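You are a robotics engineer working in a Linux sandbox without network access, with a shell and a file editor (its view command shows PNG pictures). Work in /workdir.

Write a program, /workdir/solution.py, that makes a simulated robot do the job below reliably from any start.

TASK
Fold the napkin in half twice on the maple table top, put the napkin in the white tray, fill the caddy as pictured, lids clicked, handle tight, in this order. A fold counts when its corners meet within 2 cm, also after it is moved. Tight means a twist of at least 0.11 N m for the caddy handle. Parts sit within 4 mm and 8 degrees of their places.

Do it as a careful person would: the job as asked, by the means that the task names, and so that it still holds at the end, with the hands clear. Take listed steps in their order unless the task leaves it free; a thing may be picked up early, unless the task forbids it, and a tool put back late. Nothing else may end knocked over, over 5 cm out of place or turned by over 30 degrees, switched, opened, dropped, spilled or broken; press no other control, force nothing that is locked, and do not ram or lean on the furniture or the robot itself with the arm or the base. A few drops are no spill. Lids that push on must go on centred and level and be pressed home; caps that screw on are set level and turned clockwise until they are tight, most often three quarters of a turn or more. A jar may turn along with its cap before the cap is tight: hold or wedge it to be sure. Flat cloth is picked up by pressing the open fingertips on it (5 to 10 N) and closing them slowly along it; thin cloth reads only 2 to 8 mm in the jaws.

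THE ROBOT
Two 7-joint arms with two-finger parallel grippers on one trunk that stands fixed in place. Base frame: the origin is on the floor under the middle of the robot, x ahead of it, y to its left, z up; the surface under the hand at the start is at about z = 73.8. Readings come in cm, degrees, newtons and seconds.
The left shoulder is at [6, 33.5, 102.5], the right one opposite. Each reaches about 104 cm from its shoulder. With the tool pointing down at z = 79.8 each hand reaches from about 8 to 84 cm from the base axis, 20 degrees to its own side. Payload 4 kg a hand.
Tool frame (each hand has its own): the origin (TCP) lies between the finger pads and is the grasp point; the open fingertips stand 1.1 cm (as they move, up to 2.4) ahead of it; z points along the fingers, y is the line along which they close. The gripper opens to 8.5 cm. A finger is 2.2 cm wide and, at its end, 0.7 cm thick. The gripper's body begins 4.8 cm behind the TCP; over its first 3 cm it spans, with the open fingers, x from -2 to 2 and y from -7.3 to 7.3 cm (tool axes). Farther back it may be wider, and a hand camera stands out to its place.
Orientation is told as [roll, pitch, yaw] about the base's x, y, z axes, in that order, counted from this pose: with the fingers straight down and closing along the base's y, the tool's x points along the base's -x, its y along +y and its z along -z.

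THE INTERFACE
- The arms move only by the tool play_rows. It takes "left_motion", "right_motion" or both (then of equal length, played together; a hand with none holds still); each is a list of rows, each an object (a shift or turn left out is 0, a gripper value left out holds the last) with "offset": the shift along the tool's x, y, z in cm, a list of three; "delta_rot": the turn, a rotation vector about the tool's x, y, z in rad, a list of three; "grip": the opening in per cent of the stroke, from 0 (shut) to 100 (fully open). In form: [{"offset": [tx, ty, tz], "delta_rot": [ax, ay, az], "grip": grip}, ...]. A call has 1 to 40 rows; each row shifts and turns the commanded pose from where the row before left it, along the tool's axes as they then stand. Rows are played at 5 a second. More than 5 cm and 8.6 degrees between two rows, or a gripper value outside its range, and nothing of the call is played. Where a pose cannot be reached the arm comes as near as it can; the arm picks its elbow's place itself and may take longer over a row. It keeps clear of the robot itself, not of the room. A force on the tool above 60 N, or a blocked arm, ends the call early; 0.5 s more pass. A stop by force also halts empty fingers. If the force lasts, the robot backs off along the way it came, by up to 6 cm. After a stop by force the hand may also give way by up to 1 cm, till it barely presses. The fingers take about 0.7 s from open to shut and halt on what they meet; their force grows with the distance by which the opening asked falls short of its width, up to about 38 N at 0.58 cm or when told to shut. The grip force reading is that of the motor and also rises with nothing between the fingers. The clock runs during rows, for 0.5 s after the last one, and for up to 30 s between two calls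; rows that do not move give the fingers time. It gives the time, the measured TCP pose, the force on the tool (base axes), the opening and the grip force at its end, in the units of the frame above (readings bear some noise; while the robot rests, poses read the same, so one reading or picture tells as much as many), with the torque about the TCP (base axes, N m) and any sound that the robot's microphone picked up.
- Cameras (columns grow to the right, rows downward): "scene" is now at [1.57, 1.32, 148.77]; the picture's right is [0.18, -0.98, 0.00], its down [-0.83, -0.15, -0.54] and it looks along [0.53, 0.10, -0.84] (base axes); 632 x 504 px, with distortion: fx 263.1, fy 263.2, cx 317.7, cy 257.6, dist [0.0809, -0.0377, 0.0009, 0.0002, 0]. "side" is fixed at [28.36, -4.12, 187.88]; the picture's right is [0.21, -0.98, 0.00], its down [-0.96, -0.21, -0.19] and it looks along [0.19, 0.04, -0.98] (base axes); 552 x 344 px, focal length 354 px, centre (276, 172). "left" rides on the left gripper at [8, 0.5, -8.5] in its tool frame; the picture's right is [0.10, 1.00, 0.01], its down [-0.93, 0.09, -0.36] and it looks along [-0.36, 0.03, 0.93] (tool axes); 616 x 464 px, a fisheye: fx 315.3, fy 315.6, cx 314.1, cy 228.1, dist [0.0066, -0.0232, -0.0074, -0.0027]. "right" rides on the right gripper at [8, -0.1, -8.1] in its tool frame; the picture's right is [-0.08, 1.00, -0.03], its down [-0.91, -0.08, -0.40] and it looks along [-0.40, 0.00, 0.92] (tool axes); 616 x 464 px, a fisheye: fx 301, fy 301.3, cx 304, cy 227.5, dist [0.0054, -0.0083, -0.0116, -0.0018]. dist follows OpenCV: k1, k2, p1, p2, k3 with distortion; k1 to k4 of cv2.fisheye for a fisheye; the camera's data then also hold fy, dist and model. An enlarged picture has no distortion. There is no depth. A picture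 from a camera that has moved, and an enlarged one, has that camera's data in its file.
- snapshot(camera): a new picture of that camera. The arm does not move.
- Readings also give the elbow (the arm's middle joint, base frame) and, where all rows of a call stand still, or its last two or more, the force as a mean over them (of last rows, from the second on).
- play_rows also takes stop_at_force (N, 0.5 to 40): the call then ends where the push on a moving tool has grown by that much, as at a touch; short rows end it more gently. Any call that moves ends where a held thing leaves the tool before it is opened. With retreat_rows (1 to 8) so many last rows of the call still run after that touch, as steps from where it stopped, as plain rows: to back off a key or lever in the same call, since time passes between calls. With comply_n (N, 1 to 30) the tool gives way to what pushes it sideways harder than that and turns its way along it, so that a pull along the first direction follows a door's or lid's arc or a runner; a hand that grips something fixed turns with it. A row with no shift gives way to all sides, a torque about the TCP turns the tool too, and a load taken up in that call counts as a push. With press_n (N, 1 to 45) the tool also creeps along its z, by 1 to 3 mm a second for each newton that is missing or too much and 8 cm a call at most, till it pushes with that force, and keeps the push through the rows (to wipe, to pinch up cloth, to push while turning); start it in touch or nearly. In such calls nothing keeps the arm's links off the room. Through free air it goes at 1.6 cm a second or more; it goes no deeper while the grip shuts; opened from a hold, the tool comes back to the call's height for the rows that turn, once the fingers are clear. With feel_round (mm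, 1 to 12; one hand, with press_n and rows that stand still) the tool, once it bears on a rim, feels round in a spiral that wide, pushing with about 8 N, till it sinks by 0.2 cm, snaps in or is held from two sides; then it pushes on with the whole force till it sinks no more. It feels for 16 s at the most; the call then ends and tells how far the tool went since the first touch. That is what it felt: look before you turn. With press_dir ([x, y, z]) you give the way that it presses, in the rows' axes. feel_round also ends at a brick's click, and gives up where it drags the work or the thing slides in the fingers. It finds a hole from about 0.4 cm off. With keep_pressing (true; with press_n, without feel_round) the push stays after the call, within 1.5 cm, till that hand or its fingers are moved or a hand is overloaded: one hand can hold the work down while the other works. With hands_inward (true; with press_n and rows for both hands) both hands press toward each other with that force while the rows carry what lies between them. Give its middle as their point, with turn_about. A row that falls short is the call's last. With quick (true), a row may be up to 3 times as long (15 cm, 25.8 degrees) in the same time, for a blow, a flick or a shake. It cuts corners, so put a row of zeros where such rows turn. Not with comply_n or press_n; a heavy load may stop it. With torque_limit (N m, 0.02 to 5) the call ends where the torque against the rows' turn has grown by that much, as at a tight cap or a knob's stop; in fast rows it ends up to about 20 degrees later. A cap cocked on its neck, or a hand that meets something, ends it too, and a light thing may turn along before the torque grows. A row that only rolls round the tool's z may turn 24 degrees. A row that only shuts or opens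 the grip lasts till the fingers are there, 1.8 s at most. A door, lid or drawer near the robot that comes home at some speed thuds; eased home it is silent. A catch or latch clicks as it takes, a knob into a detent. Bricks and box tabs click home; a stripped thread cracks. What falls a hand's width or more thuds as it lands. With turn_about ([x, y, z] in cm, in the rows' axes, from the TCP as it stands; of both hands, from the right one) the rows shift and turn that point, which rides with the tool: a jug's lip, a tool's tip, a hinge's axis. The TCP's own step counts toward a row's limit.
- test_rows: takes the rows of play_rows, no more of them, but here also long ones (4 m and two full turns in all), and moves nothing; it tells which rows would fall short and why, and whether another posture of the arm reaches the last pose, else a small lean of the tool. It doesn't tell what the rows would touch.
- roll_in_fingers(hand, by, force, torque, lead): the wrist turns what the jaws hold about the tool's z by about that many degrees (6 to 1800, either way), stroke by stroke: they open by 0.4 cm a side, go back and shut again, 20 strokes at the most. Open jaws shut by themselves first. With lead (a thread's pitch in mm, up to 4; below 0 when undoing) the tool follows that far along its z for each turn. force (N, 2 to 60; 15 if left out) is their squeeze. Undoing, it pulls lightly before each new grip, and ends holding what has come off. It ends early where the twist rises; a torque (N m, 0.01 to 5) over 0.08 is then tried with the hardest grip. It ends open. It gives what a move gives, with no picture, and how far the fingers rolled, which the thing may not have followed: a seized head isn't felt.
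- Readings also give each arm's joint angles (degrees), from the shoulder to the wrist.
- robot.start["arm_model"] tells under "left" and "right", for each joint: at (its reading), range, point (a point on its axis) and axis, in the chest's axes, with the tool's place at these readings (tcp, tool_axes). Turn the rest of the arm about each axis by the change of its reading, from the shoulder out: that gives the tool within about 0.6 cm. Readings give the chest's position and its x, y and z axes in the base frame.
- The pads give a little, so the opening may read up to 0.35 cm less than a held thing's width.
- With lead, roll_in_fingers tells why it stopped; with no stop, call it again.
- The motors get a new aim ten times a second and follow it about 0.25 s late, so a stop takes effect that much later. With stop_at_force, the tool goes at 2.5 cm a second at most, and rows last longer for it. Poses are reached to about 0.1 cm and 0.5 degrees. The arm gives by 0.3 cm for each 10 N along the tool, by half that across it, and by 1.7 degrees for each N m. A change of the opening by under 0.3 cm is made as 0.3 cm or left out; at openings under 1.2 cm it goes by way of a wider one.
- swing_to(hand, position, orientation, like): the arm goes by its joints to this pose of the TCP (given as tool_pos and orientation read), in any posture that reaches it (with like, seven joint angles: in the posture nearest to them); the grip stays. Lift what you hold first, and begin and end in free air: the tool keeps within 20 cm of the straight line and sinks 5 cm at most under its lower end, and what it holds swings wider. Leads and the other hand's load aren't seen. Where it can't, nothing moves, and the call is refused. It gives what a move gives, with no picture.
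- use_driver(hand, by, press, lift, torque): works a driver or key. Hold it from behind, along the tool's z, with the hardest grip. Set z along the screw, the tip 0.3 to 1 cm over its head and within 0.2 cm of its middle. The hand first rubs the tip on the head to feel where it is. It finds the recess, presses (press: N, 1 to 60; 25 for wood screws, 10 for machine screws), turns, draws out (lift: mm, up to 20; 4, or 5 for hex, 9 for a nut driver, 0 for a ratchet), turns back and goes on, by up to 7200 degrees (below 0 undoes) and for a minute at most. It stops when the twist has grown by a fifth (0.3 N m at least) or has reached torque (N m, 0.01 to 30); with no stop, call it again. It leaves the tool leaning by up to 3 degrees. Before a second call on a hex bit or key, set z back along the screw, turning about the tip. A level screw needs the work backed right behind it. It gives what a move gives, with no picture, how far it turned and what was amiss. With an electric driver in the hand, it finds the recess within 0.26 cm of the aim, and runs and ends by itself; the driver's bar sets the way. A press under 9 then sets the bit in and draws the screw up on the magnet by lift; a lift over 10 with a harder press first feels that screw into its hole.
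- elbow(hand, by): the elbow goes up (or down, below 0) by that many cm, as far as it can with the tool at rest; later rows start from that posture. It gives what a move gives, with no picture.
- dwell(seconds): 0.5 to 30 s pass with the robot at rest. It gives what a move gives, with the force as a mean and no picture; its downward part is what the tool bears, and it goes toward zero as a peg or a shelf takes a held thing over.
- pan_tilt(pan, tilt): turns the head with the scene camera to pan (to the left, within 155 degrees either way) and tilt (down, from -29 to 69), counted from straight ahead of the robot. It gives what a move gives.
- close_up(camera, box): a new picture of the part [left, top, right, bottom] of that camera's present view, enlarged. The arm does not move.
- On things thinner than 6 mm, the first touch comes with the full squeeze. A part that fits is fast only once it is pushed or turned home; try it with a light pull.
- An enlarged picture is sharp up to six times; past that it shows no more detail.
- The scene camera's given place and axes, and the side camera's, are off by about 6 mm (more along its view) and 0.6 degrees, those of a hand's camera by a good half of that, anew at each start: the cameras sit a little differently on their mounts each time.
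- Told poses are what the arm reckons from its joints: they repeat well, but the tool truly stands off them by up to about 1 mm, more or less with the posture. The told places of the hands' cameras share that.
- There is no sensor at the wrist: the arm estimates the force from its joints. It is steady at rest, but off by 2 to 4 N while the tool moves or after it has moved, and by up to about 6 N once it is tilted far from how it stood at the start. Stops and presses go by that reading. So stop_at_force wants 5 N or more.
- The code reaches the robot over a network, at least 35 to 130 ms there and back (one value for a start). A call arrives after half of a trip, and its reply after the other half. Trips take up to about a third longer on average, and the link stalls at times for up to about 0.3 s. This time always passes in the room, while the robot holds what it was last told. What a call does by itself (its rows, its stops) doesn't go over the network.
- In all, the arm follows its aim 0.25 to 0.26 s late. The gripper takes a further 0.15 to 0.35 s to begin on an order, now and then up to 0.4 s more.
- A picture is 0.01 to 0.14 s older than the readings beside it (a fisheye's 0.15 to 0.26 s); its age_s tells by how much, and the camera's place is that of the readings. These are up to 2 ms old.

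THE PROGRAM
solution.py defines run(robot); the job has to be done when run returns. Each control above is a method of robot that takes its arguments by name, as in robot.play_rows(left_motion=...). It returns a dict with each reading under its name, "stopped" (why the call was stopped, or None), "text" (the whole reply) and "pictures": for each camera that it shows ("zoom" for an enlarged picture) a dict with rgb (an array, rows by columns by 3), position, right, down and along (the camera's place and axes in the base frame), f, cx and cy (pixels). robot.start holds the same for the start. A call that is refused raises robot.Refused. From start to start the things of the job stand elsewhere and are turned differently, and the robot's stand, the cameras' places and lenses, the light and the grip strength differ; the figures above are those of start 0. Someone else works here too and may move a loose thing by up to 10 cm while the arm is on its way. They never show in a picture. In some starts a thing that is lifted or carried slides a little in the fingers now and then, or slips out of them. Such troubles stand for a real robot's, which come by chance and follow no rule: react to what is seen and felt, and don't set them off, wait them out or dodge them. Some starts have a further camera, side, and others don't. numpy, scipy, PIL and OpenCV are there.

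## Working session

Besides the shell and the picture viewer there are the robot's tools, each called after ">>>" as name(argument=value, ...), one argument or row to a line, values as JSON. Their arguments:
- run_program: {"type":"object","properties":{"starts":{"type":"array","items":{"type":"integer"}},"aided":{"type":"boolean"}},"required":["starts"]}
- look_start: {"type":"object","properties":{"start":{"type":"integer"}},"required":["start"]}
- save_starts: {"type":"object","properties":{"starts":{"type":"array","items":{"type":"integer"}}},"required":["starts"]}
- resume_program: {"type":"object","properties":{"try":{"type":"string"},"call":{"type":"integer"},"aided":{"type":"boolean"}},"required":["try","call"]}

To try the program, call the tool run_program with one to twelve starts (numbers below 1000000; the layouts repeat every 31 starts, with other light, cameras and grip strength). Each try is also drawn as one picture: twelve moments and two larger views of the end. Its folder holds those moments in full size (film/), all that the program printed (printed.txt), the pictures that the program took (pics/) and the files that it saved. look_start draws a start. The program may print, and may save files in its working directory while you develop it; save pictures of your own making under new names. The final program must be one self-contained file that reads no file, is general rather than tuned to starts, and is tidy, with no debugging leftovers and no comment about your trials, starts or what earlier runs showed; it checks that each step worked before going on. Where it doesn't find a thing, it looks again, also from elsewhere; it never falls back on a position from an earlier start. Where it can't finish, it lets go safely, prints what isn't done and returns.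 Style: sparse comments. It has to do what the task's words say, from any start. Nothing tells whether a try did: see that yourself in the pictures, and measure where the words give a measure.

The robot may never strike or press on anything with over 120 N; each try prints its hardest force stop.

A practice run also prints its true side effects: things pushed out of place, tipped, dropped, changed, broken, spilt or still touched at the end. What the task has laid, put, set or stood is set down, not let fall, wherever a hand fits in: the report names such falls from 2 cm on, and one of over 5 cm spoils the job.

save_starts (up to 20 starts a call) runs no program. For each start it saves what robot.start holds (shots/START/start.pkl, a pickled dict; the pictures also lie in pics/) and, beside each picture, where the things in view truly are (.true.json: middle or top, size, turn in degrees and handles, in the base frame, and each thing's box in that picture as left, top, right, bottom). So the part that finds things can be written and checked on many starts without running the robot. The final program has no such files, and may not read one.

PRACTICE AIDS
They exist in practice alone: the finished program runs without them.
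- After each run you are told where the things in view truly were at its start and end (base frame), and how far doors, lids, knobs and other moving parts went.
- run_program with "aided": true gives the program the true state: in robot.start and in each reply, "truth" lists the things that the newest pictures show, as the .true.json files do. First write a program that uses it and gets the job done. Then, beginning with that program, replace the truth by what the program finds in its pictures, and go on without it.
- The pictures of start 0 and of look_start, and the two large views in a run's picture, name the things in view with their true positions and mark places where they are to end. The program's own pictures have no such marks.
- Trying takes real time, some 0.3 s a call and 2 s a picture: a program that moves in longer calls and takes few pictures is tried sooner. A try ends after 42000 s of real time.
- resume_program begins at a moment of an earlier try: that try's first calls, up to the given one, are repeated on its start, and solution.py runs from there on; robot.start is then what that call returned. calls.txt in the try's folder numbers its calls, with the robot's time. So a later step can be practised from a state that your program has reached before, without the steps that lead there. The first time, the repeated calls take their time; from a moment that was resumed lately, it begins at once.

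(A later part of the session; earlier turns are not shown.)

```bash
cd /workdir && cp -r src src_v16 && wc -l src/*.py && ls runs 2>/dev/null | tail -15; ls
```

```text
   184 src/a_geom.py
   214 src/b_robot.py
   163 src/c_sight.py
   256 src/d_find.py
   373 src/e_site.py
   290 src/f_parts.py
   201 src/g_caddy.py
   145 src/h_cloth.py
   993 src/i_napkin.py
    29 src/j_main.py
  2848 total
139_start6
140_start13
140_start22
141_start0
141_start12
141_start15
141_start18
141_start19
141_start22
141_start23
141_start25
141_start26
141_start30
141_start5
141_start8
__pycache__
dev
pics
runs
shots
solution.py
src
src_v10
src_v11
src_v12
src_v13
src_v14
src_v15
src_v16
src_v6
src_v7
src_v8
src_v9
start0
```

```bash
cd /workdir && sed -n 1,330p src/i_napkin.py
```

```text
FREE_LENGTH, WHOLE_HEM = 26.4, 30.6
BACK_ARCH = [(18, 8.5), (13, 10.7), (10, 10.7), (7, 9.3), (3.5, 6.5), (0.3, 2.8), (0.3, 0.6), (-0.8, 0.6)]
SCOOP_GAP, STRIP_WIDTH, TRAIL_TURN = 6., 15.7, 85.
RUB = [(0, 0, 1.2), (0.4, 0, 1.8), (-0.4, -0.1, 2.3), (0.4, -0.2, 2.7), (-0.3, -0.1, 2.9), (0, 0.1, 2.9)]
ARCH = [(0.02, 3.8), (0.08, 6.8), (0.17, 9.3), (0.29, 11.2), (0.42, 12.2), (0.55, 12), (0.68, 10.4), (0.81, 7.8), (0.92, 4.8),
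        (0.98, 2.6), (1, 1.4)]

Pinch = collections.namedtuple('Pinch', 'xy closing gap force anchored')
Hold = collections.namedtuple('Hold', 'worth pinch inward side', defaults=[0])
Takeup = collections.namedtuple('Takeup', 'cost pinches stances')
Track = collections.namedtuple('Track', 'cost poses lag')
Station = collections.namedtuple('Station', 'xy height yaw span pitch tilt slant')


class Missed(Trouble):
    """A pinch came up empty."""


class Slipped(Trouble):
    """A hand lost the cloth."""


def hand_room(first, second, gaps=(0, 0)):
    """The room between the two hands for each pairing of their poses."""
    a, b = (np.array([pos + hand_balls(gap)[:, :3] @ R.T for *_, pos, R in poses]) for poses, gap in zip((first, second), gaps))
    radii = hand_balls(0)[:, 3]
    return (np.linalg.norm(a[:, None, :, None] - b[None, :, None], axis=-1) - radii - radii[:, None]).min((2, 3))


def crowding(arms, options, gaps, apart=15):
    """A cost for each pairing of the two arms' stances, for hands or forearms that come too near each other."""
    a, b = (np.array([np.linspace(arm.shoulder, pos - WRIST * R[:, 2], 16) for _, pos, R in stances])
            for arm, stances in zip(arms, options))
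    forearms = np.linalg.norm(a[:, None, :, None] - b[None, :, None], axis=-1).min((2, 3))
    return 30 * np.maximum(0, 3 - hand_room(*options, gaps)) + 12 * np.maximum(0, apart - forearms)


def holds_cloth(arm):
    return 0.08 <= arm.gap < 2.5


def closing_rows(arm, pinch):
    """Rows that close the fingers slowly; an anchored pinch leaves the finger on its closing side in place."""
    count = max(1, int(arm.gap / 0.5))
    step = arm.axes.T @ at(way(pinch.closing), 0) * pinch.anchored * arm.gap / 2 / count
    gaps = np.linspace(min(arm.gap, STROKE), 0, count + 1)[1:]
    rows = [{'grip': 100 * gap / STROKE, 'offset': (step * bool(i) + [0.01 * (-1) ** i, 0, 0]).tolist()}
            for i, gap in enumerate([*gaps, 0.])]
    return [{}, *rows, {'grip': 0}]


def extend(tracks, goals, speed):
    """Add equally many poses to each arm's track, up to its goal."""
    count = max(len(arm.path(*goal, tracks[arm][-1], speed)) for arm, goal in goals.items())
    for arm, goal in goals.items():
        tracks[arm] += arm.path(*goal, tracks[arm][-1], rows=count)


class Draper:
    """Pinches the cloth with one hand or both, carries it and lays it down.

    A station gives the point between the hands, the way they face, their distance, their forward lean,
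    how much higher the left one is and what share they keep of the lean with which they pinched.
    """

    def __init__(self, site):
        self.site, self.bot = site, site.bot
        self.held, self.grips, self.leans, self.steady, self.blocked_at = {}, {}, {}, [], []
        self.station = self.stuck = None

    def pinch_stances(self, arm, pinch, spins, goal):
        site = self.site
        yaws, leans = tilted([pinch.closing + 90, pinch.closing - 90], range(-50, 51, 5))
        points = at(pinch.xy, site.table.z) + np.outer(1.1 * np.abs(tool(yaws, leans)[:, 2, 0]), UP)
        stances = []
        for cost, pos, R in site.stances(arm, points, tip_reach(pinch.gap), yaws, leans, pinch.gap, ['napkin']):
            roll = np.abs(arm.roll_of(pos, R) + spins - wrap(arm.bearing(goal) - arm.bearing(pos, R))).max()
            stances.append(Stance(cost + 3 * max(0, roll - 135) + 2 * max(0, norm(goal - arm.shoulder[:2]) - 55), pos, R))
        return stances

    def plan(self, pinches, goal, spin=0.):
        """The best stances for these hands' pinches. Two hands are to end side by side at the goal, one turned by spin."""
        arms, turns = self.bot.arms, np.array([-45, TRAIL_TURN])
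        if all(arm in pinches or arm in self.held for arm in arms):
            left, right = (pinches[arm].xy if arm in pinches else arm.tip[:2] for arm in arms)
            spin, turns = wrap(self.site.table.yaw + 90 - heading(left - right)), np.zeros(1)
        options = [self.pinch_stances(arm, pinches[arm], spin - arm.side * turns, goal) if arm in pinches
                   else [Stance(0, arm.pos, arm.axes)] for arm in arms]
        costs = np.add.outer(*([stance.cost for stance in stances] for stances in options))
        costs += crowding(arms, options, [pinches.get(arm, arm).gap for arm in arms])
        best = np.unravel_index(costs.argmin(), costs.shape)
        return Takeup(costs.min() + 2 * max(0, abs(spin) - 95) * (len(pinches) + len(self.held) - 1), pinches,
                      {arm: stances[i] for arm, stances, i in zip(arms, options, best) if arm in pinches})

    def pleat(self, plan):
        """Press the fingertips on the cloth and close them slowly."""
        site = self.site
        for arm, (_, pos, R) in plan.stances.items():
            aside = 3 * arm.side * site.table.leftward * (len(plan.stances) - 1)
            site.travel(arm, arm.within_reach(pos + at(aside, 9), R), R, plan.pinches[arm].gap)
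        for height in (6, 0.5):
            self.bot.move_both({arm: (pos + height * UP, R) for arm, (_, pos, R) in plan.stances.items()}, speed=1.5)
        force = max(pinch.force for pinch in plan.pinches.values())
        for _ in range(5):
            if not self.bot.play({arm: closing_rows(arm, pinch) for arm, pinch in plan.pinches.items()}, press_n=force):
                break

    def pinch(self, plan, facing=None):
        self.pleat(plan)
        self.hold(plan, facing)

    def hold(self, plan, facing=None):
        log('pinched', round(plan.cost), [(arm.name, self.site.table.local(p.xy).round(1).tolist(), arm.gap) for arm, p in plan.pinches.items()])  # DEV
        if not all(holds_cloth(arm) for arm in plan.stances):
            self.let_go(plan.stances)
            raise Missed('the fingers did not catch the napkin')
        self.steady = list(self.held)
        self.take_station([*self.held, *plan.stances], facing)
        is_hem = np.hypot(self.station.span, self.station.tilt) < NAPKIN + 2
        self.held = {arm: turn(UP, 45 * arm.side * is_hem) @ self.grips[arm] for arm in self.steady}
        self.station, self.leans = self.station._replace(slant=1.), {}
        for arm in plan.stances:
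            yaw, lean = yaw_and_lean(arm.axes)
            self.leans[arm] = lean * (len(plan.stances) == 1)
            axes = tool(yaw, lean - self.leans[arm])
            self.held[arm] = turn(UP, -self.station.yaw) @ axes
            self.grips[arm] = turn(UP, -(self.station.yaw + 45 * arm.side if facing is None else facing)) @ axes

    def take_station(self, arms, facing):
        tips = np.array([arm.tip for arm in self.bot.arms if arm in arms]) - self.site.table.z * UP
        middle, across = tips.mean(0), tips[0] - tips[-1]
        yaw = heading(across) - 90 if len(tips) == 2 else facing
        self.station = Station(middle[:2], middle[2], yaw, norm(across[:2]), 0., across[2], 0.)

    def check_hold(self):
        empty = [arm for arm in self.held if not holds_cloth(arm)]
        if empty:
            log('slipped', [arm.name for arm in empty])  # DEV
            self.let_go(empty)
            raise Slipped('the napkin slipped out of the fingers')

    def pose(self, arm, station):
        """A hand's pose at a station. Hands that are close together lean apart."""
        site, outward = self.site, arm.side * way(station.yaw + 90)
        xy, posts = station.xy + station.span / 2 * outward, site.posts(['napkin'])
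        below = posts[np.linalg.norm(posts[:, :2] - xy, axis=1) < posts[:, 2] + 1.8, 3]
        height = max([station.height + arm.side * station.tilt / 2, *below + 1.2])
        yaw = site.table.yaw if arm in self.steady else station.yaw
        pitches, banks = (np.ravel(v) for v in np.meshgrid(range(-60, 62, 2), range(-40, 41, 5)))
        swings = Rotation.from_euler('xyz', np.c_[banks, -pitches, np.full(len(banks), yaw)], degrees=True).as_matrix()
        yaws, leans = yaw_and_lean(swings @ self.held[arm])
        leans = leans + station.slant * self.leans.get(arm, 0)
        stances = site.stances(arm, at(xy, site.level(height)), tip_reach(0), yaws, leans, 0, ['napkin'])
        costs = [stance.cost for stance in stances] + 1.5 * np.abs(pitches - station.pitch) + 2.5 * np.abs(banks)
        if len(self.held) == 2:
            costs += 5 * np.maximum(0, np.interp(station.span, [16, 24, 30], [25, 5, -40]) + leans @ outward)
        return stances[costs.argmin()][1:]

    def carry(self, *changes, speed=2.5):
        """Pass through stations, each given by what differs from the one before."""
        poses = {arm: [(arm.pos, arm.axes)] for arm in self.held}
        for change in changes:
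            start, end = self.station, self.station._replace(**change)
            end = end._replace(yaw=start.yaw + wrap(end.yaw - start.yaw))
            legs = int(abs(end.yaw - start.yaw) / 15) + 1
            for share in np.arange(1, legs + 1) / legs:
                self.station = Station(*(a + share * (b - a) for a, b in zip(start, end)))
                extend(poses, {arm: self.pose(arm, self.station) for arm in self.held}, speed)
        if len(poses) == 2:
            self.keep_apart(poses)
        self.follow(poses)

    def keep_apart(self, tracks):
        """If the hands would meet on their way, the one that has held the cloth longer lets go."""
        room = np.diag(hand_room(*tracks.values()))
        if room.min() < min(-1.1, room[0] - 0.5):
            log('hands would meet', room.round(1))  # DEV
            self.let_go(list(tracks)[:1])
            raise Slipped('the hands hold the napkin too close together')

    def follow(self, tracks):
        """Cloth that settles in the fingers can stop a move; it then goes on from where it is."""
        for _ in range(4):
            stopped = self.bot.play({arm: arm.rows(track[1:]) for arm, track in tracks.items()})
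            self.check_hold()
            if not stopped or 'blocked' in stopped:
                break
            done = np.argmin(sum(np.array([norm(pos - arm.pos) for pos, _ in track]) for arm, track in tracks.items()))
            rest, tracks = tracks, {arm: [(arm.pos, arm.axes)] for arm in tracks}
            extend(tracks, {arm: track[done] for arm, track in rest.items()}, 2)
            tracks = {arm: track + rest[arm][done + 1:] for arm, track in tracks.items()}
        log('carried', [(arm.name, round(norm(arm.pos - t[-1][0]), 1), round(angle_between(arm.axes, t[-1][1]))) for arm, t in tracks.items()]) if any(norm(arm.pos - t[-1][0]) > 1.5 for arm, t in tracks.items()) else 0  # DEV
        amiss = {arm: max(norm(arm.pos - track[-1][0]), angle_between(arm.axes, track[-1][1]) / 9) for arm, track in tracks.items()}
        if max(amiss.values()) > 5:
            self.take_station(self.held, self.station.yaw)
            self.stuck = max(tracks, key=lambda arm: angle_between(arm.axes, tracks[arm][-1][1]) + 3 * amiss[arm])
            raise Trouble('the arms cannot carry the napkin that way')

    def stretch(self, most):
        """Draw the left hand away until the resting right hand feels the cloth pull."""
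        left, right = self.bot.arms
        apart, rest = unit(left.tip - right.tip), right.force
        for _ in range(10):
            pull, left_over = (right.force - rest) @ apart, most - norm(left.tip - right.tip)
            if pull > 0.6 or left_over < 0.2:
                break
            if left_over > 3:
                left.shift(apart * left_over, speed=0.3, stop_at_force=5)
            else:
                left.shift(apart * 0.3)
        log('stretched %.1f -> %.1f pull %.1f' % (self.station.span, norm(left.tip - right.tip), pull), _)  # DEV
        if pull > 2:
            left.shift(apart * (1 - pull) / 12)
        self.station = self.station._replace(xy=(left.tip + right.tip)[:2] / 2, span=norm((left.tip - right.tip)[:2]))

    def shake(self):
        """Swing the hanging cloth from side to side, which throws open its turned edges."""
        swings = 8 * np.sin(np.arange(1, 17) * np.pi / 2)
        path = np.outer([*swings, 0, 0, 0], at(self.site.table.leftward, 0))
        self.bot.play({arm: arm.rows([(arm.pos + step, arm.axes) for step in path]) for arm in self.held}, quick=True)
        self.check_hold()

    def hang(self, side, length, depth=-5):
        """Lift the cloth and let it hang down before the table's front edge.

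        A single hand turns the face that it has pinched toward the robot, so that this face comes to lie uppermost again.
        """
        table, start = self.site.table, self.station
        yaw = table.yaw - TRAIL_TURN * sum(arm.side for arm in self.held)
        low = max(start.height, 4 + abs(start.tilt) / 2)
        swung = bool(self.steady) * 0.6 * wrap(table.yaw - start.yaw)
        self.carry(dict(height=low, span=max(0, start.span - 0.3)), speed=1)
        apart = np.hypot(start.span, start.tilt)
        span = min(NAPKIN, max(self.station.span, min(24, apart - 1), apart - 4))
        near = table.spot(10, side)
        self.carry(dict(height=max(low, length / 2), yaw=start.yaw + swung, xy=0.6 * start.xy + 0.4 * near, tilt=0.7 * start.tilt,
                        pitch=0, slant=0.5 * start.slant),
                   dict(height=length, yaw=yaw, xy=near, tilt=0, span=span, slant=0),
                   dict(height=length + 1, xy=table.spot(depth, side)))

    def drag_in(self, side, depth, height=4.5):
        """Draw the hanging cloth over the table's edge, which keeps its end from folding under."""
        table = self.site.table
        self.carry(dict(xy=table.spot(-5, side), height=height + 0.5))
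        self.carry(dict(xy=table.spot(0, side), height=height, pitch=-10),
                   dict(xy=table.spot(6, side), height=height + 1, pitch=-25),
                   dict(xy=table.spot(depth, side), height=height, pitch=-30), speed=1.5)

    def drop_hem(self):
        """Loosen the grip, then open the outer fingers only, so that the hem falls over the table's edge."""
        bot, inward, gaps = self.bot, at(self.site.table.inward, 0), np.linspace(2, 4, 3)
        self.held = {}
        bot.play({arm: [{'grip': 16}] for arm in bot.arms})
        bot.play({arm: arm.rows([(arm.pos - inward * (gap - 1) / 2, arm.axes) for gap in gaps], gaps) for arm in bot.arms})
        bot.move_both({arm: (arm.within_reach(arm.pos + 8 * UP, arm.axes), None) for arm in bot.arms}, speed=2)

    def let_go(self, arms, ahead=0.):
        arms = list(arms)
        self.held = {arm: axes for arm, axes in self.held.items() if arm not in arms}
        self.bot.play({arm: [{'grip': min(100, 35 + 12 * arm.gap)}, {}] for arm in arms})
        for step, speed in ((at(ahead * way(self.station.yaw if ahead else 0), 2), 1), (8 * UP, 2.5)):
            self.bot.move_both({arm: (arm.within_reach(arm.pos + step, arm.axes), None) for arm in arms}, speed=speed)
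        self.site.park(*arms)
        if self.held:
            self.take_station(self.held, self.station.yaw)
        self.steady = []

    def unwind(self, side):
        """Keep the cloth in one hand only, and bring that arm into a fresh posture above the table."""
        site = self.site
        if len(self.held) == 2:
            self.let_go([self.stuck or self.bot.right])
        for arm in self.held:
            point, facing = at(site.table.spot(8, side), site.level(40)), site.table.yaw - TRAIL_TURN * arm.side
            site.unwind(arm, point, tool(arm.bearing(point) + 180))
            self.take_station([arm], facing)
            self.held[arm], self.steady = tool(yaw_and_lean(arm.axes)[0] - facing), []

    def lay_down(self):
        with contextlib.suppress(Trouble):
            self.carry(dict(height=1.5), speed=1.5)
        if self.held:
            self.let_go(self.held, ahead=2.5)

    def slide(self, middle, spread, stops):
        """Press the open fingertips on the folded cloth and slide it through these places and turns."""
        site, options = self.site, []
        yaws, leans = tilted([spread + 90, spread - 90], range(-30, 31, 5))
        for arm in self.bot.arms:
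            legs = [site.stances(arm, at(xy, site.level(0.9)), tip_reach(SCOOP_GAP), yaws + spin,
                                 leans @ turn(UP, -spin)[:2, :2], SCOOP_GAP, ['napkin']) for xy, spin in [(middle, 0), *stops]]
            for stances in zip(*legs):
                rolls = [arm.roll_of(pos, R) for _, pos, R in stances]
                options.append((sum(stance.cost for stance in stances) + 300 * (np.abs(np.diff(rolls)).max() > 180), arm, stances))
        cost, arm, ((_, pos, R), *stances) = min(options, key=lambda option: option[0])
        log('slide', arm.name, round(cost))  # DEV
        site.park(arm.other)
        site.travel(arm, arm.within_reach(pos + 5 * UP, R), R, SCOOP_GAP)
        arm.move(pos, R, speed=1)
        tracks = {arm: [(pos, R)]}
        for stance in stances:
            extend(tracks, {arm: stance[1:]}, 0.8)
        arm.play([{}] * 7 + arm.rows(tracks[arm]) + [{}] * 2, press_n=8)
        arm.move(arm.within_reach(arm.pos + 6 * UP, arm.axes), speed=1.5)


class Overhang:
    """Corners of the folded napkin that hang over the table's edge, where a hand can take them all by their faces.

    Places on the cloth are told from these corners: along the hem that runs by the table's edge, and across it.
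    """

    def __init__(self, draper, arm, corner, facing):
        self.draper, self.site, self.bot = draper, draper.site, draper.bot
        self.arm, self.corner, self.yaw = arm, corner, facing - 90 * arm.side
        self.frame = np.array([way(self.yaw), way(facing)])

    def stance(self):
        """The pose that has the lower finger beneath the corners."""
        arm, table = self.arm, self.site.table
        start = self.corner + self.BITE * self.frame[0]
        spot = start - self.frame[1] * (table.local(start)[0] + 1.8) / (self.frame[1] @ table.inward)
        splay, lean, roll = np.array(list(itertools.product(range(5, 31, 5), range(50, 76, 5), range(-20, 31, 10)))).T
        headings = table.yaw + arm.side * (splay - 90)
        yaws, leans = headings - arm.side * (90 + roll), (way(headings) * lean).T
        points = at(spot, table.z - 3.1) + arm.side * SCOOP_GAP / 2 * tool(yaws, leans)[..., 1]
        stances = self.site.stances(arm, points, tip_reach(SCOOP_GAP), yaws, leans, SCOOP_GAP, ['napkin'], way(headings).T * 58)
        starts = np.array([self.run_up(pos, R) for _, pos, R in stances])
```

```bash
cd /workdir && sed -n 330,640p src/i_napkin.py
```

```text
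        starts = np.array([self.run_up(pos, R) for _, pos, R in stances])
        room = self.site.clearance(starts, tool(yaws, leans), SCOOP_GAP, ['napkin'])
        crouch = np.array([[CROUCH - arm.stretch(p + 4 * UP, R) for p in (pos, start)] for (_, pos, R), start in zip(stances, starts)])
        costs = [stance.cost for stance in stances] + np.maximum(0, crouch) @ (80, 30)
        costs += 0.3 * (splay + np.abs(roll)) + 80 * np.maximum(0, 0.5 - room) + 20 * np.maximum(0, STAND_FRONT + 7 - starts[:, 0])
        return stances[costs.argmin()]._replace(cost=costs.min())

    @staticmethod
    def run_up(pos, R):
        return pos - at(6 * unit(R[:2, 2]), 0)

    def footprint(self):
        return self.corner + list(itertools.product(np.linspace(0, self.LENGTH, 17), range(0, 17, 2))) @ self.frame

    def cost(self):
        cramp = max(0, 2.5 - self.site.room_at(self.footprint(), ['napkin']).min())
        return self.stance().cost + 25 * cramp + 15 * sum(max(0, 5 - norm(self.corner - xy)) for xy in self.draper.blocked_at)

    def claims(self):
        """The room that the hand and the cloth need here, as balls."""
        (_, pos, R), hand = self.stance(), hand_balls(SCOOP_GAP)
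        return np.vstack([np.c_[origin + hand[:, :3] @ R.T, hand[:, 3] + 1] for origin in (pos, self.run_up(pos, R))]
                         + [(*xy, self.site.table.z, 2.) for xy in self.footprint()])

    def reach_beneath(self, pos, R):
        arm, site, before = self.arm, self.site, self.run_up(pos, R)
        poses = site.route(arm, before + 4.5 * UP, R, SCOOP_GAP)
        arm.play(arm.rows(poses[:len(poses) // 2 + 1], SCOOP_GAP))
        arm.raise_elbow()
        site.travel(arm, before + 4.5 * UP, R, SCOOP_GAP)
        arm.move(before, R, speed=2, settle=2)
        if all(arm.move(pos, R, speed=1, stop_at_force=force) for force in (10, 15, 20)) or norm(arm.pos - pos) > 0.8:
            arm.move(before, R, speed=1)
            arm.move(before + 4.5 * UP, R)
            raise Trouble('the hand met something on its way beneath the corners')

    def take(self):
        """Lift the corners on the lower finger, rubbing along the hem so that they flatten on it, and close."""
        arm, site = self.arm, self.site
        _, pos, R = self.stance()
        try:
            self.reach_beneath(pos, R)
        except Trouble:
            self.draper.blocked_at.append(self.corner)
            raise
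        track = {arm: [(pos, R)]}
        for ahead, inward, up in RUB:
            extend(track, {arm: (pos + at(ahead * self.frame[0] + inward * site.table.inward, up), R)}, 0.6)
        arm.play(arm.rows(track[arm]))
        corners(site, 'beneath')  # DEV
        gaps = np.linspace(SCOOP_GAP, 0, 9)
        poses = [(arm.pos - R @ [0, arm.side * (SCOOP_GAP - gap) / 2, tip_reach(gap) - tip_reach(SCOOP_GAP)], R) for gap in gaps]
        arm.play(arm.rows(poses, [*gaps[1:], 0]) + [{'grip': 0}])
        corners(site, 'taken %.1f,%.1f,%.1f:' % (*site.table.local(arm.tip), arm.tip[2] - site.table.z))  # DEV
        if not self.THICKNESS < arm.gap < 2.5:
            self.release([arm])
            raise Missed('the fingers did not catch all of the overhanging corners')
        arm.shift(1.2 * UP, speed=0.6)

    def release(self, arms):
        """Draw the fingers off the cloth's end, which then falls forward."""
        self.draper.held = {}
        self.bot.play({arm: [{'grip': min(100, 15 + 12 * arm.gap)}] for arm in arms})
        tracks = {arm: arm.path(arm.within_reach(arm.pos - 4 * arm.axes[:, 2], arm.axes), rows=6) for arm in arms}
        self.bot.play({arm: arm.rows(track, np.linspace(2, 4.5, 6)) for arm, track in tracks.items()})
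        self.bot.move_both({arm: (arm.within_reach(arm.pos + 6 * UP, arm.axes), None) for arm in arms})


class Turner(Overhang):
    """Turns the overhanging end of the once folded napkin over onto the other end."""

    LENGTH, THICKNESS, SKEW, OVERHANG, BITE = NAPKIN, 0.175, 9., 2.9, 2.3
    LEAN, SHORT = 50., (4.0, 3.2)

    def side_hems(self):
        """Where the side hems pass while the first fold is made."""
        return self.corner + list(itertools.product((0, NAPKIN), range(0, 31, 2))) @ np.array([self.frame[0], self.site.table.inward])

    def cost(self):
        ends = {self.arm: (NAPKIN - 3, 1), self.arm.other: (NAPKIN - 4, STRIP_WIDTH)}
        far = sum(max(0, norm(self.corner + end @ self.frame - arm.shoulder[:2]) - 66) for arm, end in ends.items())
        tight = max(0, 2 - self.site.room_at(self.side_hems(), ['napkin', 'tray', 'caddy']).min())
        pinch, goal = self.crease_hold()
        hold = min(stance.cost for stance in self.draper.pinch_stances(self.arm.other, pinch, np.zeros(1), goal))
        return super().cost() + hold + 2 * far + 40 * tight

    def claims(self):
        return np.vstack([super().claims()] + [(*xy, self.site.table.z, 2.) for xy in self.side_hems()])

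    def crease_hold(self):
        pinch = Pinch(self.corner + (1.75, STRIP_WIDTH - 0.8) @ self.frame, self.yaw, 4.7, 10, True)
        return pinch, pinch.xy + 26 * self.frame[0]

    def carry(self, goals):
        """Move both hands' fingertips over an arch to their goals, leaning back more and more."""
        site, arms = self.site, self.bot.arms
        tracks = {arm: [(arm.pos, arm.axes)] for arm in arms}
        tweaks = np.array(list(itertools.product(range(-15, 16, 5), repeat=2)))
        for share, height in ARCH:
            options, costs = [], []
            for arm in arms:
                yaw, lean = yaw_and_lean(arm.axes)
                tip = at(arm.tip[:2] + share * (goals[arm] - arm.tip[:2]), site.level(height))
                yaws = np.full(len(tweaks), yaw + min(1, 2 * share) * wrap(self.yaw + 90 - yaw, 180))
                lean = lean + share * (((-40, 15) if arm is self.arm else (-self.LEAN, 0)) @ self.frame - lean)
                leans = yaw_and_lean(tracks[arm][-1][1])[1] + tweaks
                options.append(site.stances(arm, tip, tip_reach(0), yaws, leans, 3 * share, ['napkin'], lean))
                costs.append([stance.cost for stance in options[-1]])
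            costs = np.add.outer(*costs) + crowding(arms, options, (0, 0), 0)
            best = np.unravel_index(costs.argmin(), costs.shape)
            extend(tracks, {arm: stances[i][1:] for arm, stances, i in zip(arms, options, best)}, 1.8)
        log('arc', round(costs.min()), [(self.frame @ yaw_and_lean(t[-1][1])[1]).round().tolist() for t in tracks.values()])  # DEV
        self.draper.follow(tracks)

    def turn_over(self, target):
        arm, other = self.arm, self.arm.other
        self.take()
        bites = {arm: (-self.SHORT[0], (arm.tip[:2] - self.corner) @ self.frame[1] + 0.25), other: (-self.SHORT[1], STRIP_WIDTH - 0.6)}
        arm.shift(at(1.1 * self.frame[1], 0))
        try:
            pinch, goal = self.crease_hold()
            self.draper.pleat(self.draper.plan({other: pinch}, goal))
            log('pull'); self.site.look_at_cloth(self.corner + (NAPKIN / 2, 8) @ self.frame); snapshot(self.site)  # DEV
            self.draper.held = dict.fromkeys(self.bot.arms, TOOL_DOWN)
            self.draper.check_hold()
            self.carry({hand: target + bite @ self.frame for hand, bite in bites.items()})
            corners(self.site, 'over')  # DEV
        finally:
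            self.release([hand for hand in self.bot.arms if hand.gap < 2.5])


class Tower(Overhang):
    """Tows the twice folded napkin by its four corners over the rim into the tray.

    It follows like a trailer whose axle lies a little behind its middle.
    """

    LENGTH, THICKNESS, SKEW, OVERHANG, BITE = NAPKIN / 2, 0.255, 25., 3.7, 2.8
    MIDDLE, AXLE = 11.3, 16.

    def bends(self, first, last, way_in):
        """The corners' places and headings along two arcs of these radii and the line that joins them, or None."""
        facing = self.yaw - 135
        hubs = self.corner - spun((self.AXLE, first), facing), self.site.tray.xy - spun((self.AXLE - self.MIDDLE, last), way_in)
        slant = (last - first) / norm(hubs[1] - hubs[0])
        if abs(slant) > 1:
            return None
        straight = facing - (facing - heading(hubs[1] - hubs[0]) - np.degrees(np.arcsin(slant))) % 360
        yaws = np.linspace(facing, straight, 9), np.linspace(straight, straight - (straight - way_in) % np.copysign(360, last), 9)
        arcs = [hub + spun((self.AXLE, radius), arc).T for hub, radius, arc in zip(hubs, (first, last), yaws)]
        spots = np.vstack(arcs)
        walked = np.r_[0, np.cumsum(np.linalg.norm(np.diff(spots, axis=0), axis=1))]
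        steps = np.linspace(0, walked[-1], int(walked[-1] / 2))
        return np.array([np.interp(steps, walked, values) for values in (*spots.T, np.hstack(yaws))]).T

    def outlines(self, poses):
        """Points round the napkin at each pose; the first four lie on its leading edges."""
        offsets = self.MIDDLE * np.array([(-1, 1), (-1, -1), (-0.6, 0.6), (-0.6, -0.6), (-1.5, 0.5), (-1.5, -0.5), (-2, 0), (0, 0)])
        return np.stack([poses[:, :2] + spun(offset, poses[:, 2]).T for offset in offsets], 1)

    def snags(self, poses):
        """A cost for edges that would tuck under: they may meet nothing but the tray, and that only after the corners."""
        site, outlines = self.site, self.outlines(poses)
        outside = np.cumsum(site.in_tray(poses[:, :2], -0.5)) == 0
        room = min(site.room_at(outlines, ['napkin', 'tray']).min(), site.room_at(outlines[outside, :4], ['napkin']).min(initial=9))
        overhang = -site.table.local(outlines)[..., 0].min()
        return 40 * max(0, 1.5 - room) + 4 * max(0, 4 - room) + 8 * max(0, overhang - 4)

    def landing(self, grip, pose):
        """The cost of holding the corners at a pose, and how far the hand then best lags behind their turn."""
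        (yaw, lean), options = yaw_and_lean(grip), []
        tip = at(pose[:2] - 3 * way(pose[2]), self.site.level(1.8))
        for lag in range(0, 91, 30):
            spin = pose[2] - self.yaw + 135 + lag
            leans = np.outer(np.arange(-35, 46, 10), way(heading(lean) + spin))
            stance = self.site.stance(self.arm, tip, tip_reach(0), np.full(len(leans), yaw + spin), leans, 3., ['napkin'], leans[-1])
            options.append((stance.cost + 0.5 * lag, lag))
        return min(options)

    def track(self):
        tracks, grip = [], self.stance().axes
        for way_in in self.site.tray.yaw + np.arange(45, 360, 90):
            strain, lag = self.landing(grip, at(self.site.tray.xy + self.MIDDLE * way(way_in), way_in))
            for first, last in itertools.product((1, 4, 8), (-22, -14, 14, 22)):
                poses = self.bends(first, last, way_in)
                if poses is not None:
                    effort = 1.5 * len(poses) + 0.2 * np.abs(np.diff(poses[:, 2])).sum() + 10 / first + 200 / abs(last)
                    tracks.append(Track(strain + effort + self.snags(poses), poses, lag))
        return min(tracks, key=lambda track: track.cost)

    def cost(self):
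        return super().cost() + self.track.cost

    def claims(self):
        return np.vstack([super().claims()] + [(*xy, self.site.table.z, 2.) for xy in np.vstack(self.outlines(self.track.poses))])

    def tow(self):
        arm, draper, (_, poses, lag) = self.arm, self.draper, self.track
        self.take()
        yaw, lean = yaw_and_lean(arm.axes)
        draper.take_station([arm], heading(-lean))
        draper.station = draper.station._replace(pitch=-norm(lean))
        draper.held, draper.steady = {arm: tool(yaw - draper.station.yaw)}, []
        spins = poses[:, 2] - poses[0, 2]
        spots = poses[:, :2] + spun(arm.tip[:2] - self.corner, spins).T
        raised = np.minimum(1, np.cumsum(self.site.in_tray(spots, 7.)) / 2)
        yaws = draper.station.yaw + spins + lag * np.cumsum(raised) / raised.sum()
        log('track', round(_), lag, self.site.table.local(spots[[0, len(spots) // 2, -1]]).round().tolist(), spins[[len(spots) // 2, -1]].round())  # DEV
        try:
            self.pursue(spots, yaws, 15 * raised - 60, np.r_[raised[:-2], 0.6, 0.2])
        finally:
            self.release([arm])

    def pursue(self, spots, yaws, pitches, raised):
        """Pass along the track and watch the tray. If it moves, follow it, and higher, in case the cloth has caught its rim."""
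        site, tray, done, rise = self.site, self.site.tray, 0, 2.7
        for _ in range(16):
            stations = [dict(xy=xy, yaw=yaw, pitch=pitch, height=1.3 + rise * up)
                        for xy, yaw, pitch, up in zip(spots, yaws, pitches, raised)]
            self.draper.carry(*stations[done:done + 3], speed=1.2)
            done += 3
            site.look_at_tray()
            if norm(site.tray.xy - tray.xy) > 1.5:
                log('tray moved', site.tray.xy - tray.xy, done, len(spots))  # DEV
                spots, tray, rise = spots + site.tray.xy - tray.xy, site.tray, min(rise + 2, 7)
                done = min(np.linalg.norm(spots - self.arm.tip[:2], axis=1).argmin() + 2, len(spots) - 1)
            if done >= len(spots):
                break


class Folder:
    """Spreads the napkin, folds it twice and lays it in the tray."""

    def __init__(self, picker):
        self.picker, self.site, self.draper = picker, picker.site, Draper(picker.site)
        self.hidden, self.moved = self.site.cloth.spots[::40], set()
        self.misses, self.merits, self.hems_taken = [], dict.fromkeys(self.site.bot.arms, 0), 0
        self.folds, self.place, self.corners_toward = 0, None, 0.
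        self.claims = self.claim_room()

    def lane(self):
        """How far from the table's end the spread napkin best fits between the caddy and the tray."""
        site, table = self.site, self.site.table
        posts = site.posts(['napkin', *site.parts])
        depth, side = table.local(posts).T
        middles = np.arange(table.local(site.caddy.xy)[1], table.local(site.tray.xy)[1], 0.5)
        overlap = np.maximum(0, NAPKIN / 2 + 2.5 + posts[:, 2] - np.abs(side - middles[:, None]))
        weights = np.interp(depth, [14, 19, 32, 38], [7, 1, 0.6, 0])
        return middles[np.argmin((overlap * weights).max(1) - 0.001 * middles)]

    def intrusion(self, name, spots, claims):
        """How far a part at each of these spots reaches into the lane or into claimed room."""
        kind, (depth, side) = KINDS[name[0]], self.site.table.local(spots).T
        aside = np.linalg.norm(np.array(spots)[:, None, :2] - claims[:, :2], axis=2) - kind.radius
        apart = np.hypot(np.maximum(0, aside), np.maximum(0, claims[:, 2] - self.site.level(kind.height)))
        return np.maximum((claims[:, 3] - apart).max(1), np.minimum(side - self.lane() + NAPKIN / 2 + 4, 40 - depth))

    def strays(self, claims):
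        """The parts that lie in the way."""
        return [name for name, part in self.site.parts.items() if self.intrusion(name, part_posts(name, part), claims).max() > 0]

    def claim_room(self):
        """The room for taking up overhanging corners, where that is easy and few parts have to make way."""
        cleared = copy.copy(self.site)
        cleared.parts = {}
        return np.vstack([self.place_for(kind, Draper(cleared), lambda place: 12 * len(self.strays(place.claims()))).claims()
                          for kind in (Turner, Tower)])

    def put_aside(self, name):
        def wanted(spots):
            margin = 2.5 if name[0] == 'shaker' else 1
            return -20 * np.maximum(0, self.intrusion(name, spots, self.claims) + margin) - 0.05 * self.site.table.local(spots)[:, 1]

        self.moved.add(name)
        self.picker.move(name, *self.picker.free_spot(name, wanted))

    def effort(self, name):
        """How hard a part is to grip; a low one with cloth close round it may be half covered."""
        part, cloth = self.site.parts[name], self.site.cloth
        around = np.sum(np.linalg.norm(cloth.spots - part.xy, axis=1) < 3.5) * cloth.cell ** 2
        return min(grip.cost for grip in self.picker.grips(name, part)) + 15 * around * (name[0] != 'shaker')

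    def clear_lane(self):
        """Move the parts aside that can be gripped; true when none is left in the way or hidden."""
        if self.picker.name:
            self.picker.recover()
        while self.moved:
            with contextlib.suppress(Trouble):
                name = self.moved.pop()
                if not self.site.state_of(name):
                    self.picker.search(name)
        if len(self.site.parts) == 2 * len(WELLS) + 1:
            self.hidden = self.hidden[:0]
        for _ in range(12):
            costs = {name: self.effort(name) for name in self.strays(self.claims)}
            log('strays', {title(n): round(c) for n, c in costs.items()}) if costs else 0  # DEV
            if not costs or min(costs.values()) > 70:
                break
            try:
                self.picker.persist(self.put_aside, min(costs, key=costs.get), tries=2)
            except Trouble:
                self.picker.recover()
                return False
        log('parts', len(self.site.parts), len(self.hidden)) if len(self.site.parts) < 9 else 0  # DEV
        return not self.strays(self.claims) and len(self.hidden) < 8

    def is_free(self, spots):
        site = self.site
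        by_rim = site.in_tray(spots, 0.) & ~site.in_tray(spots, -5.)
        return (site.room_at(spots, ['napkin']) > 0.8) & ~by_rim & (site.table.local(spots)[:, 0] > 2.4)
```

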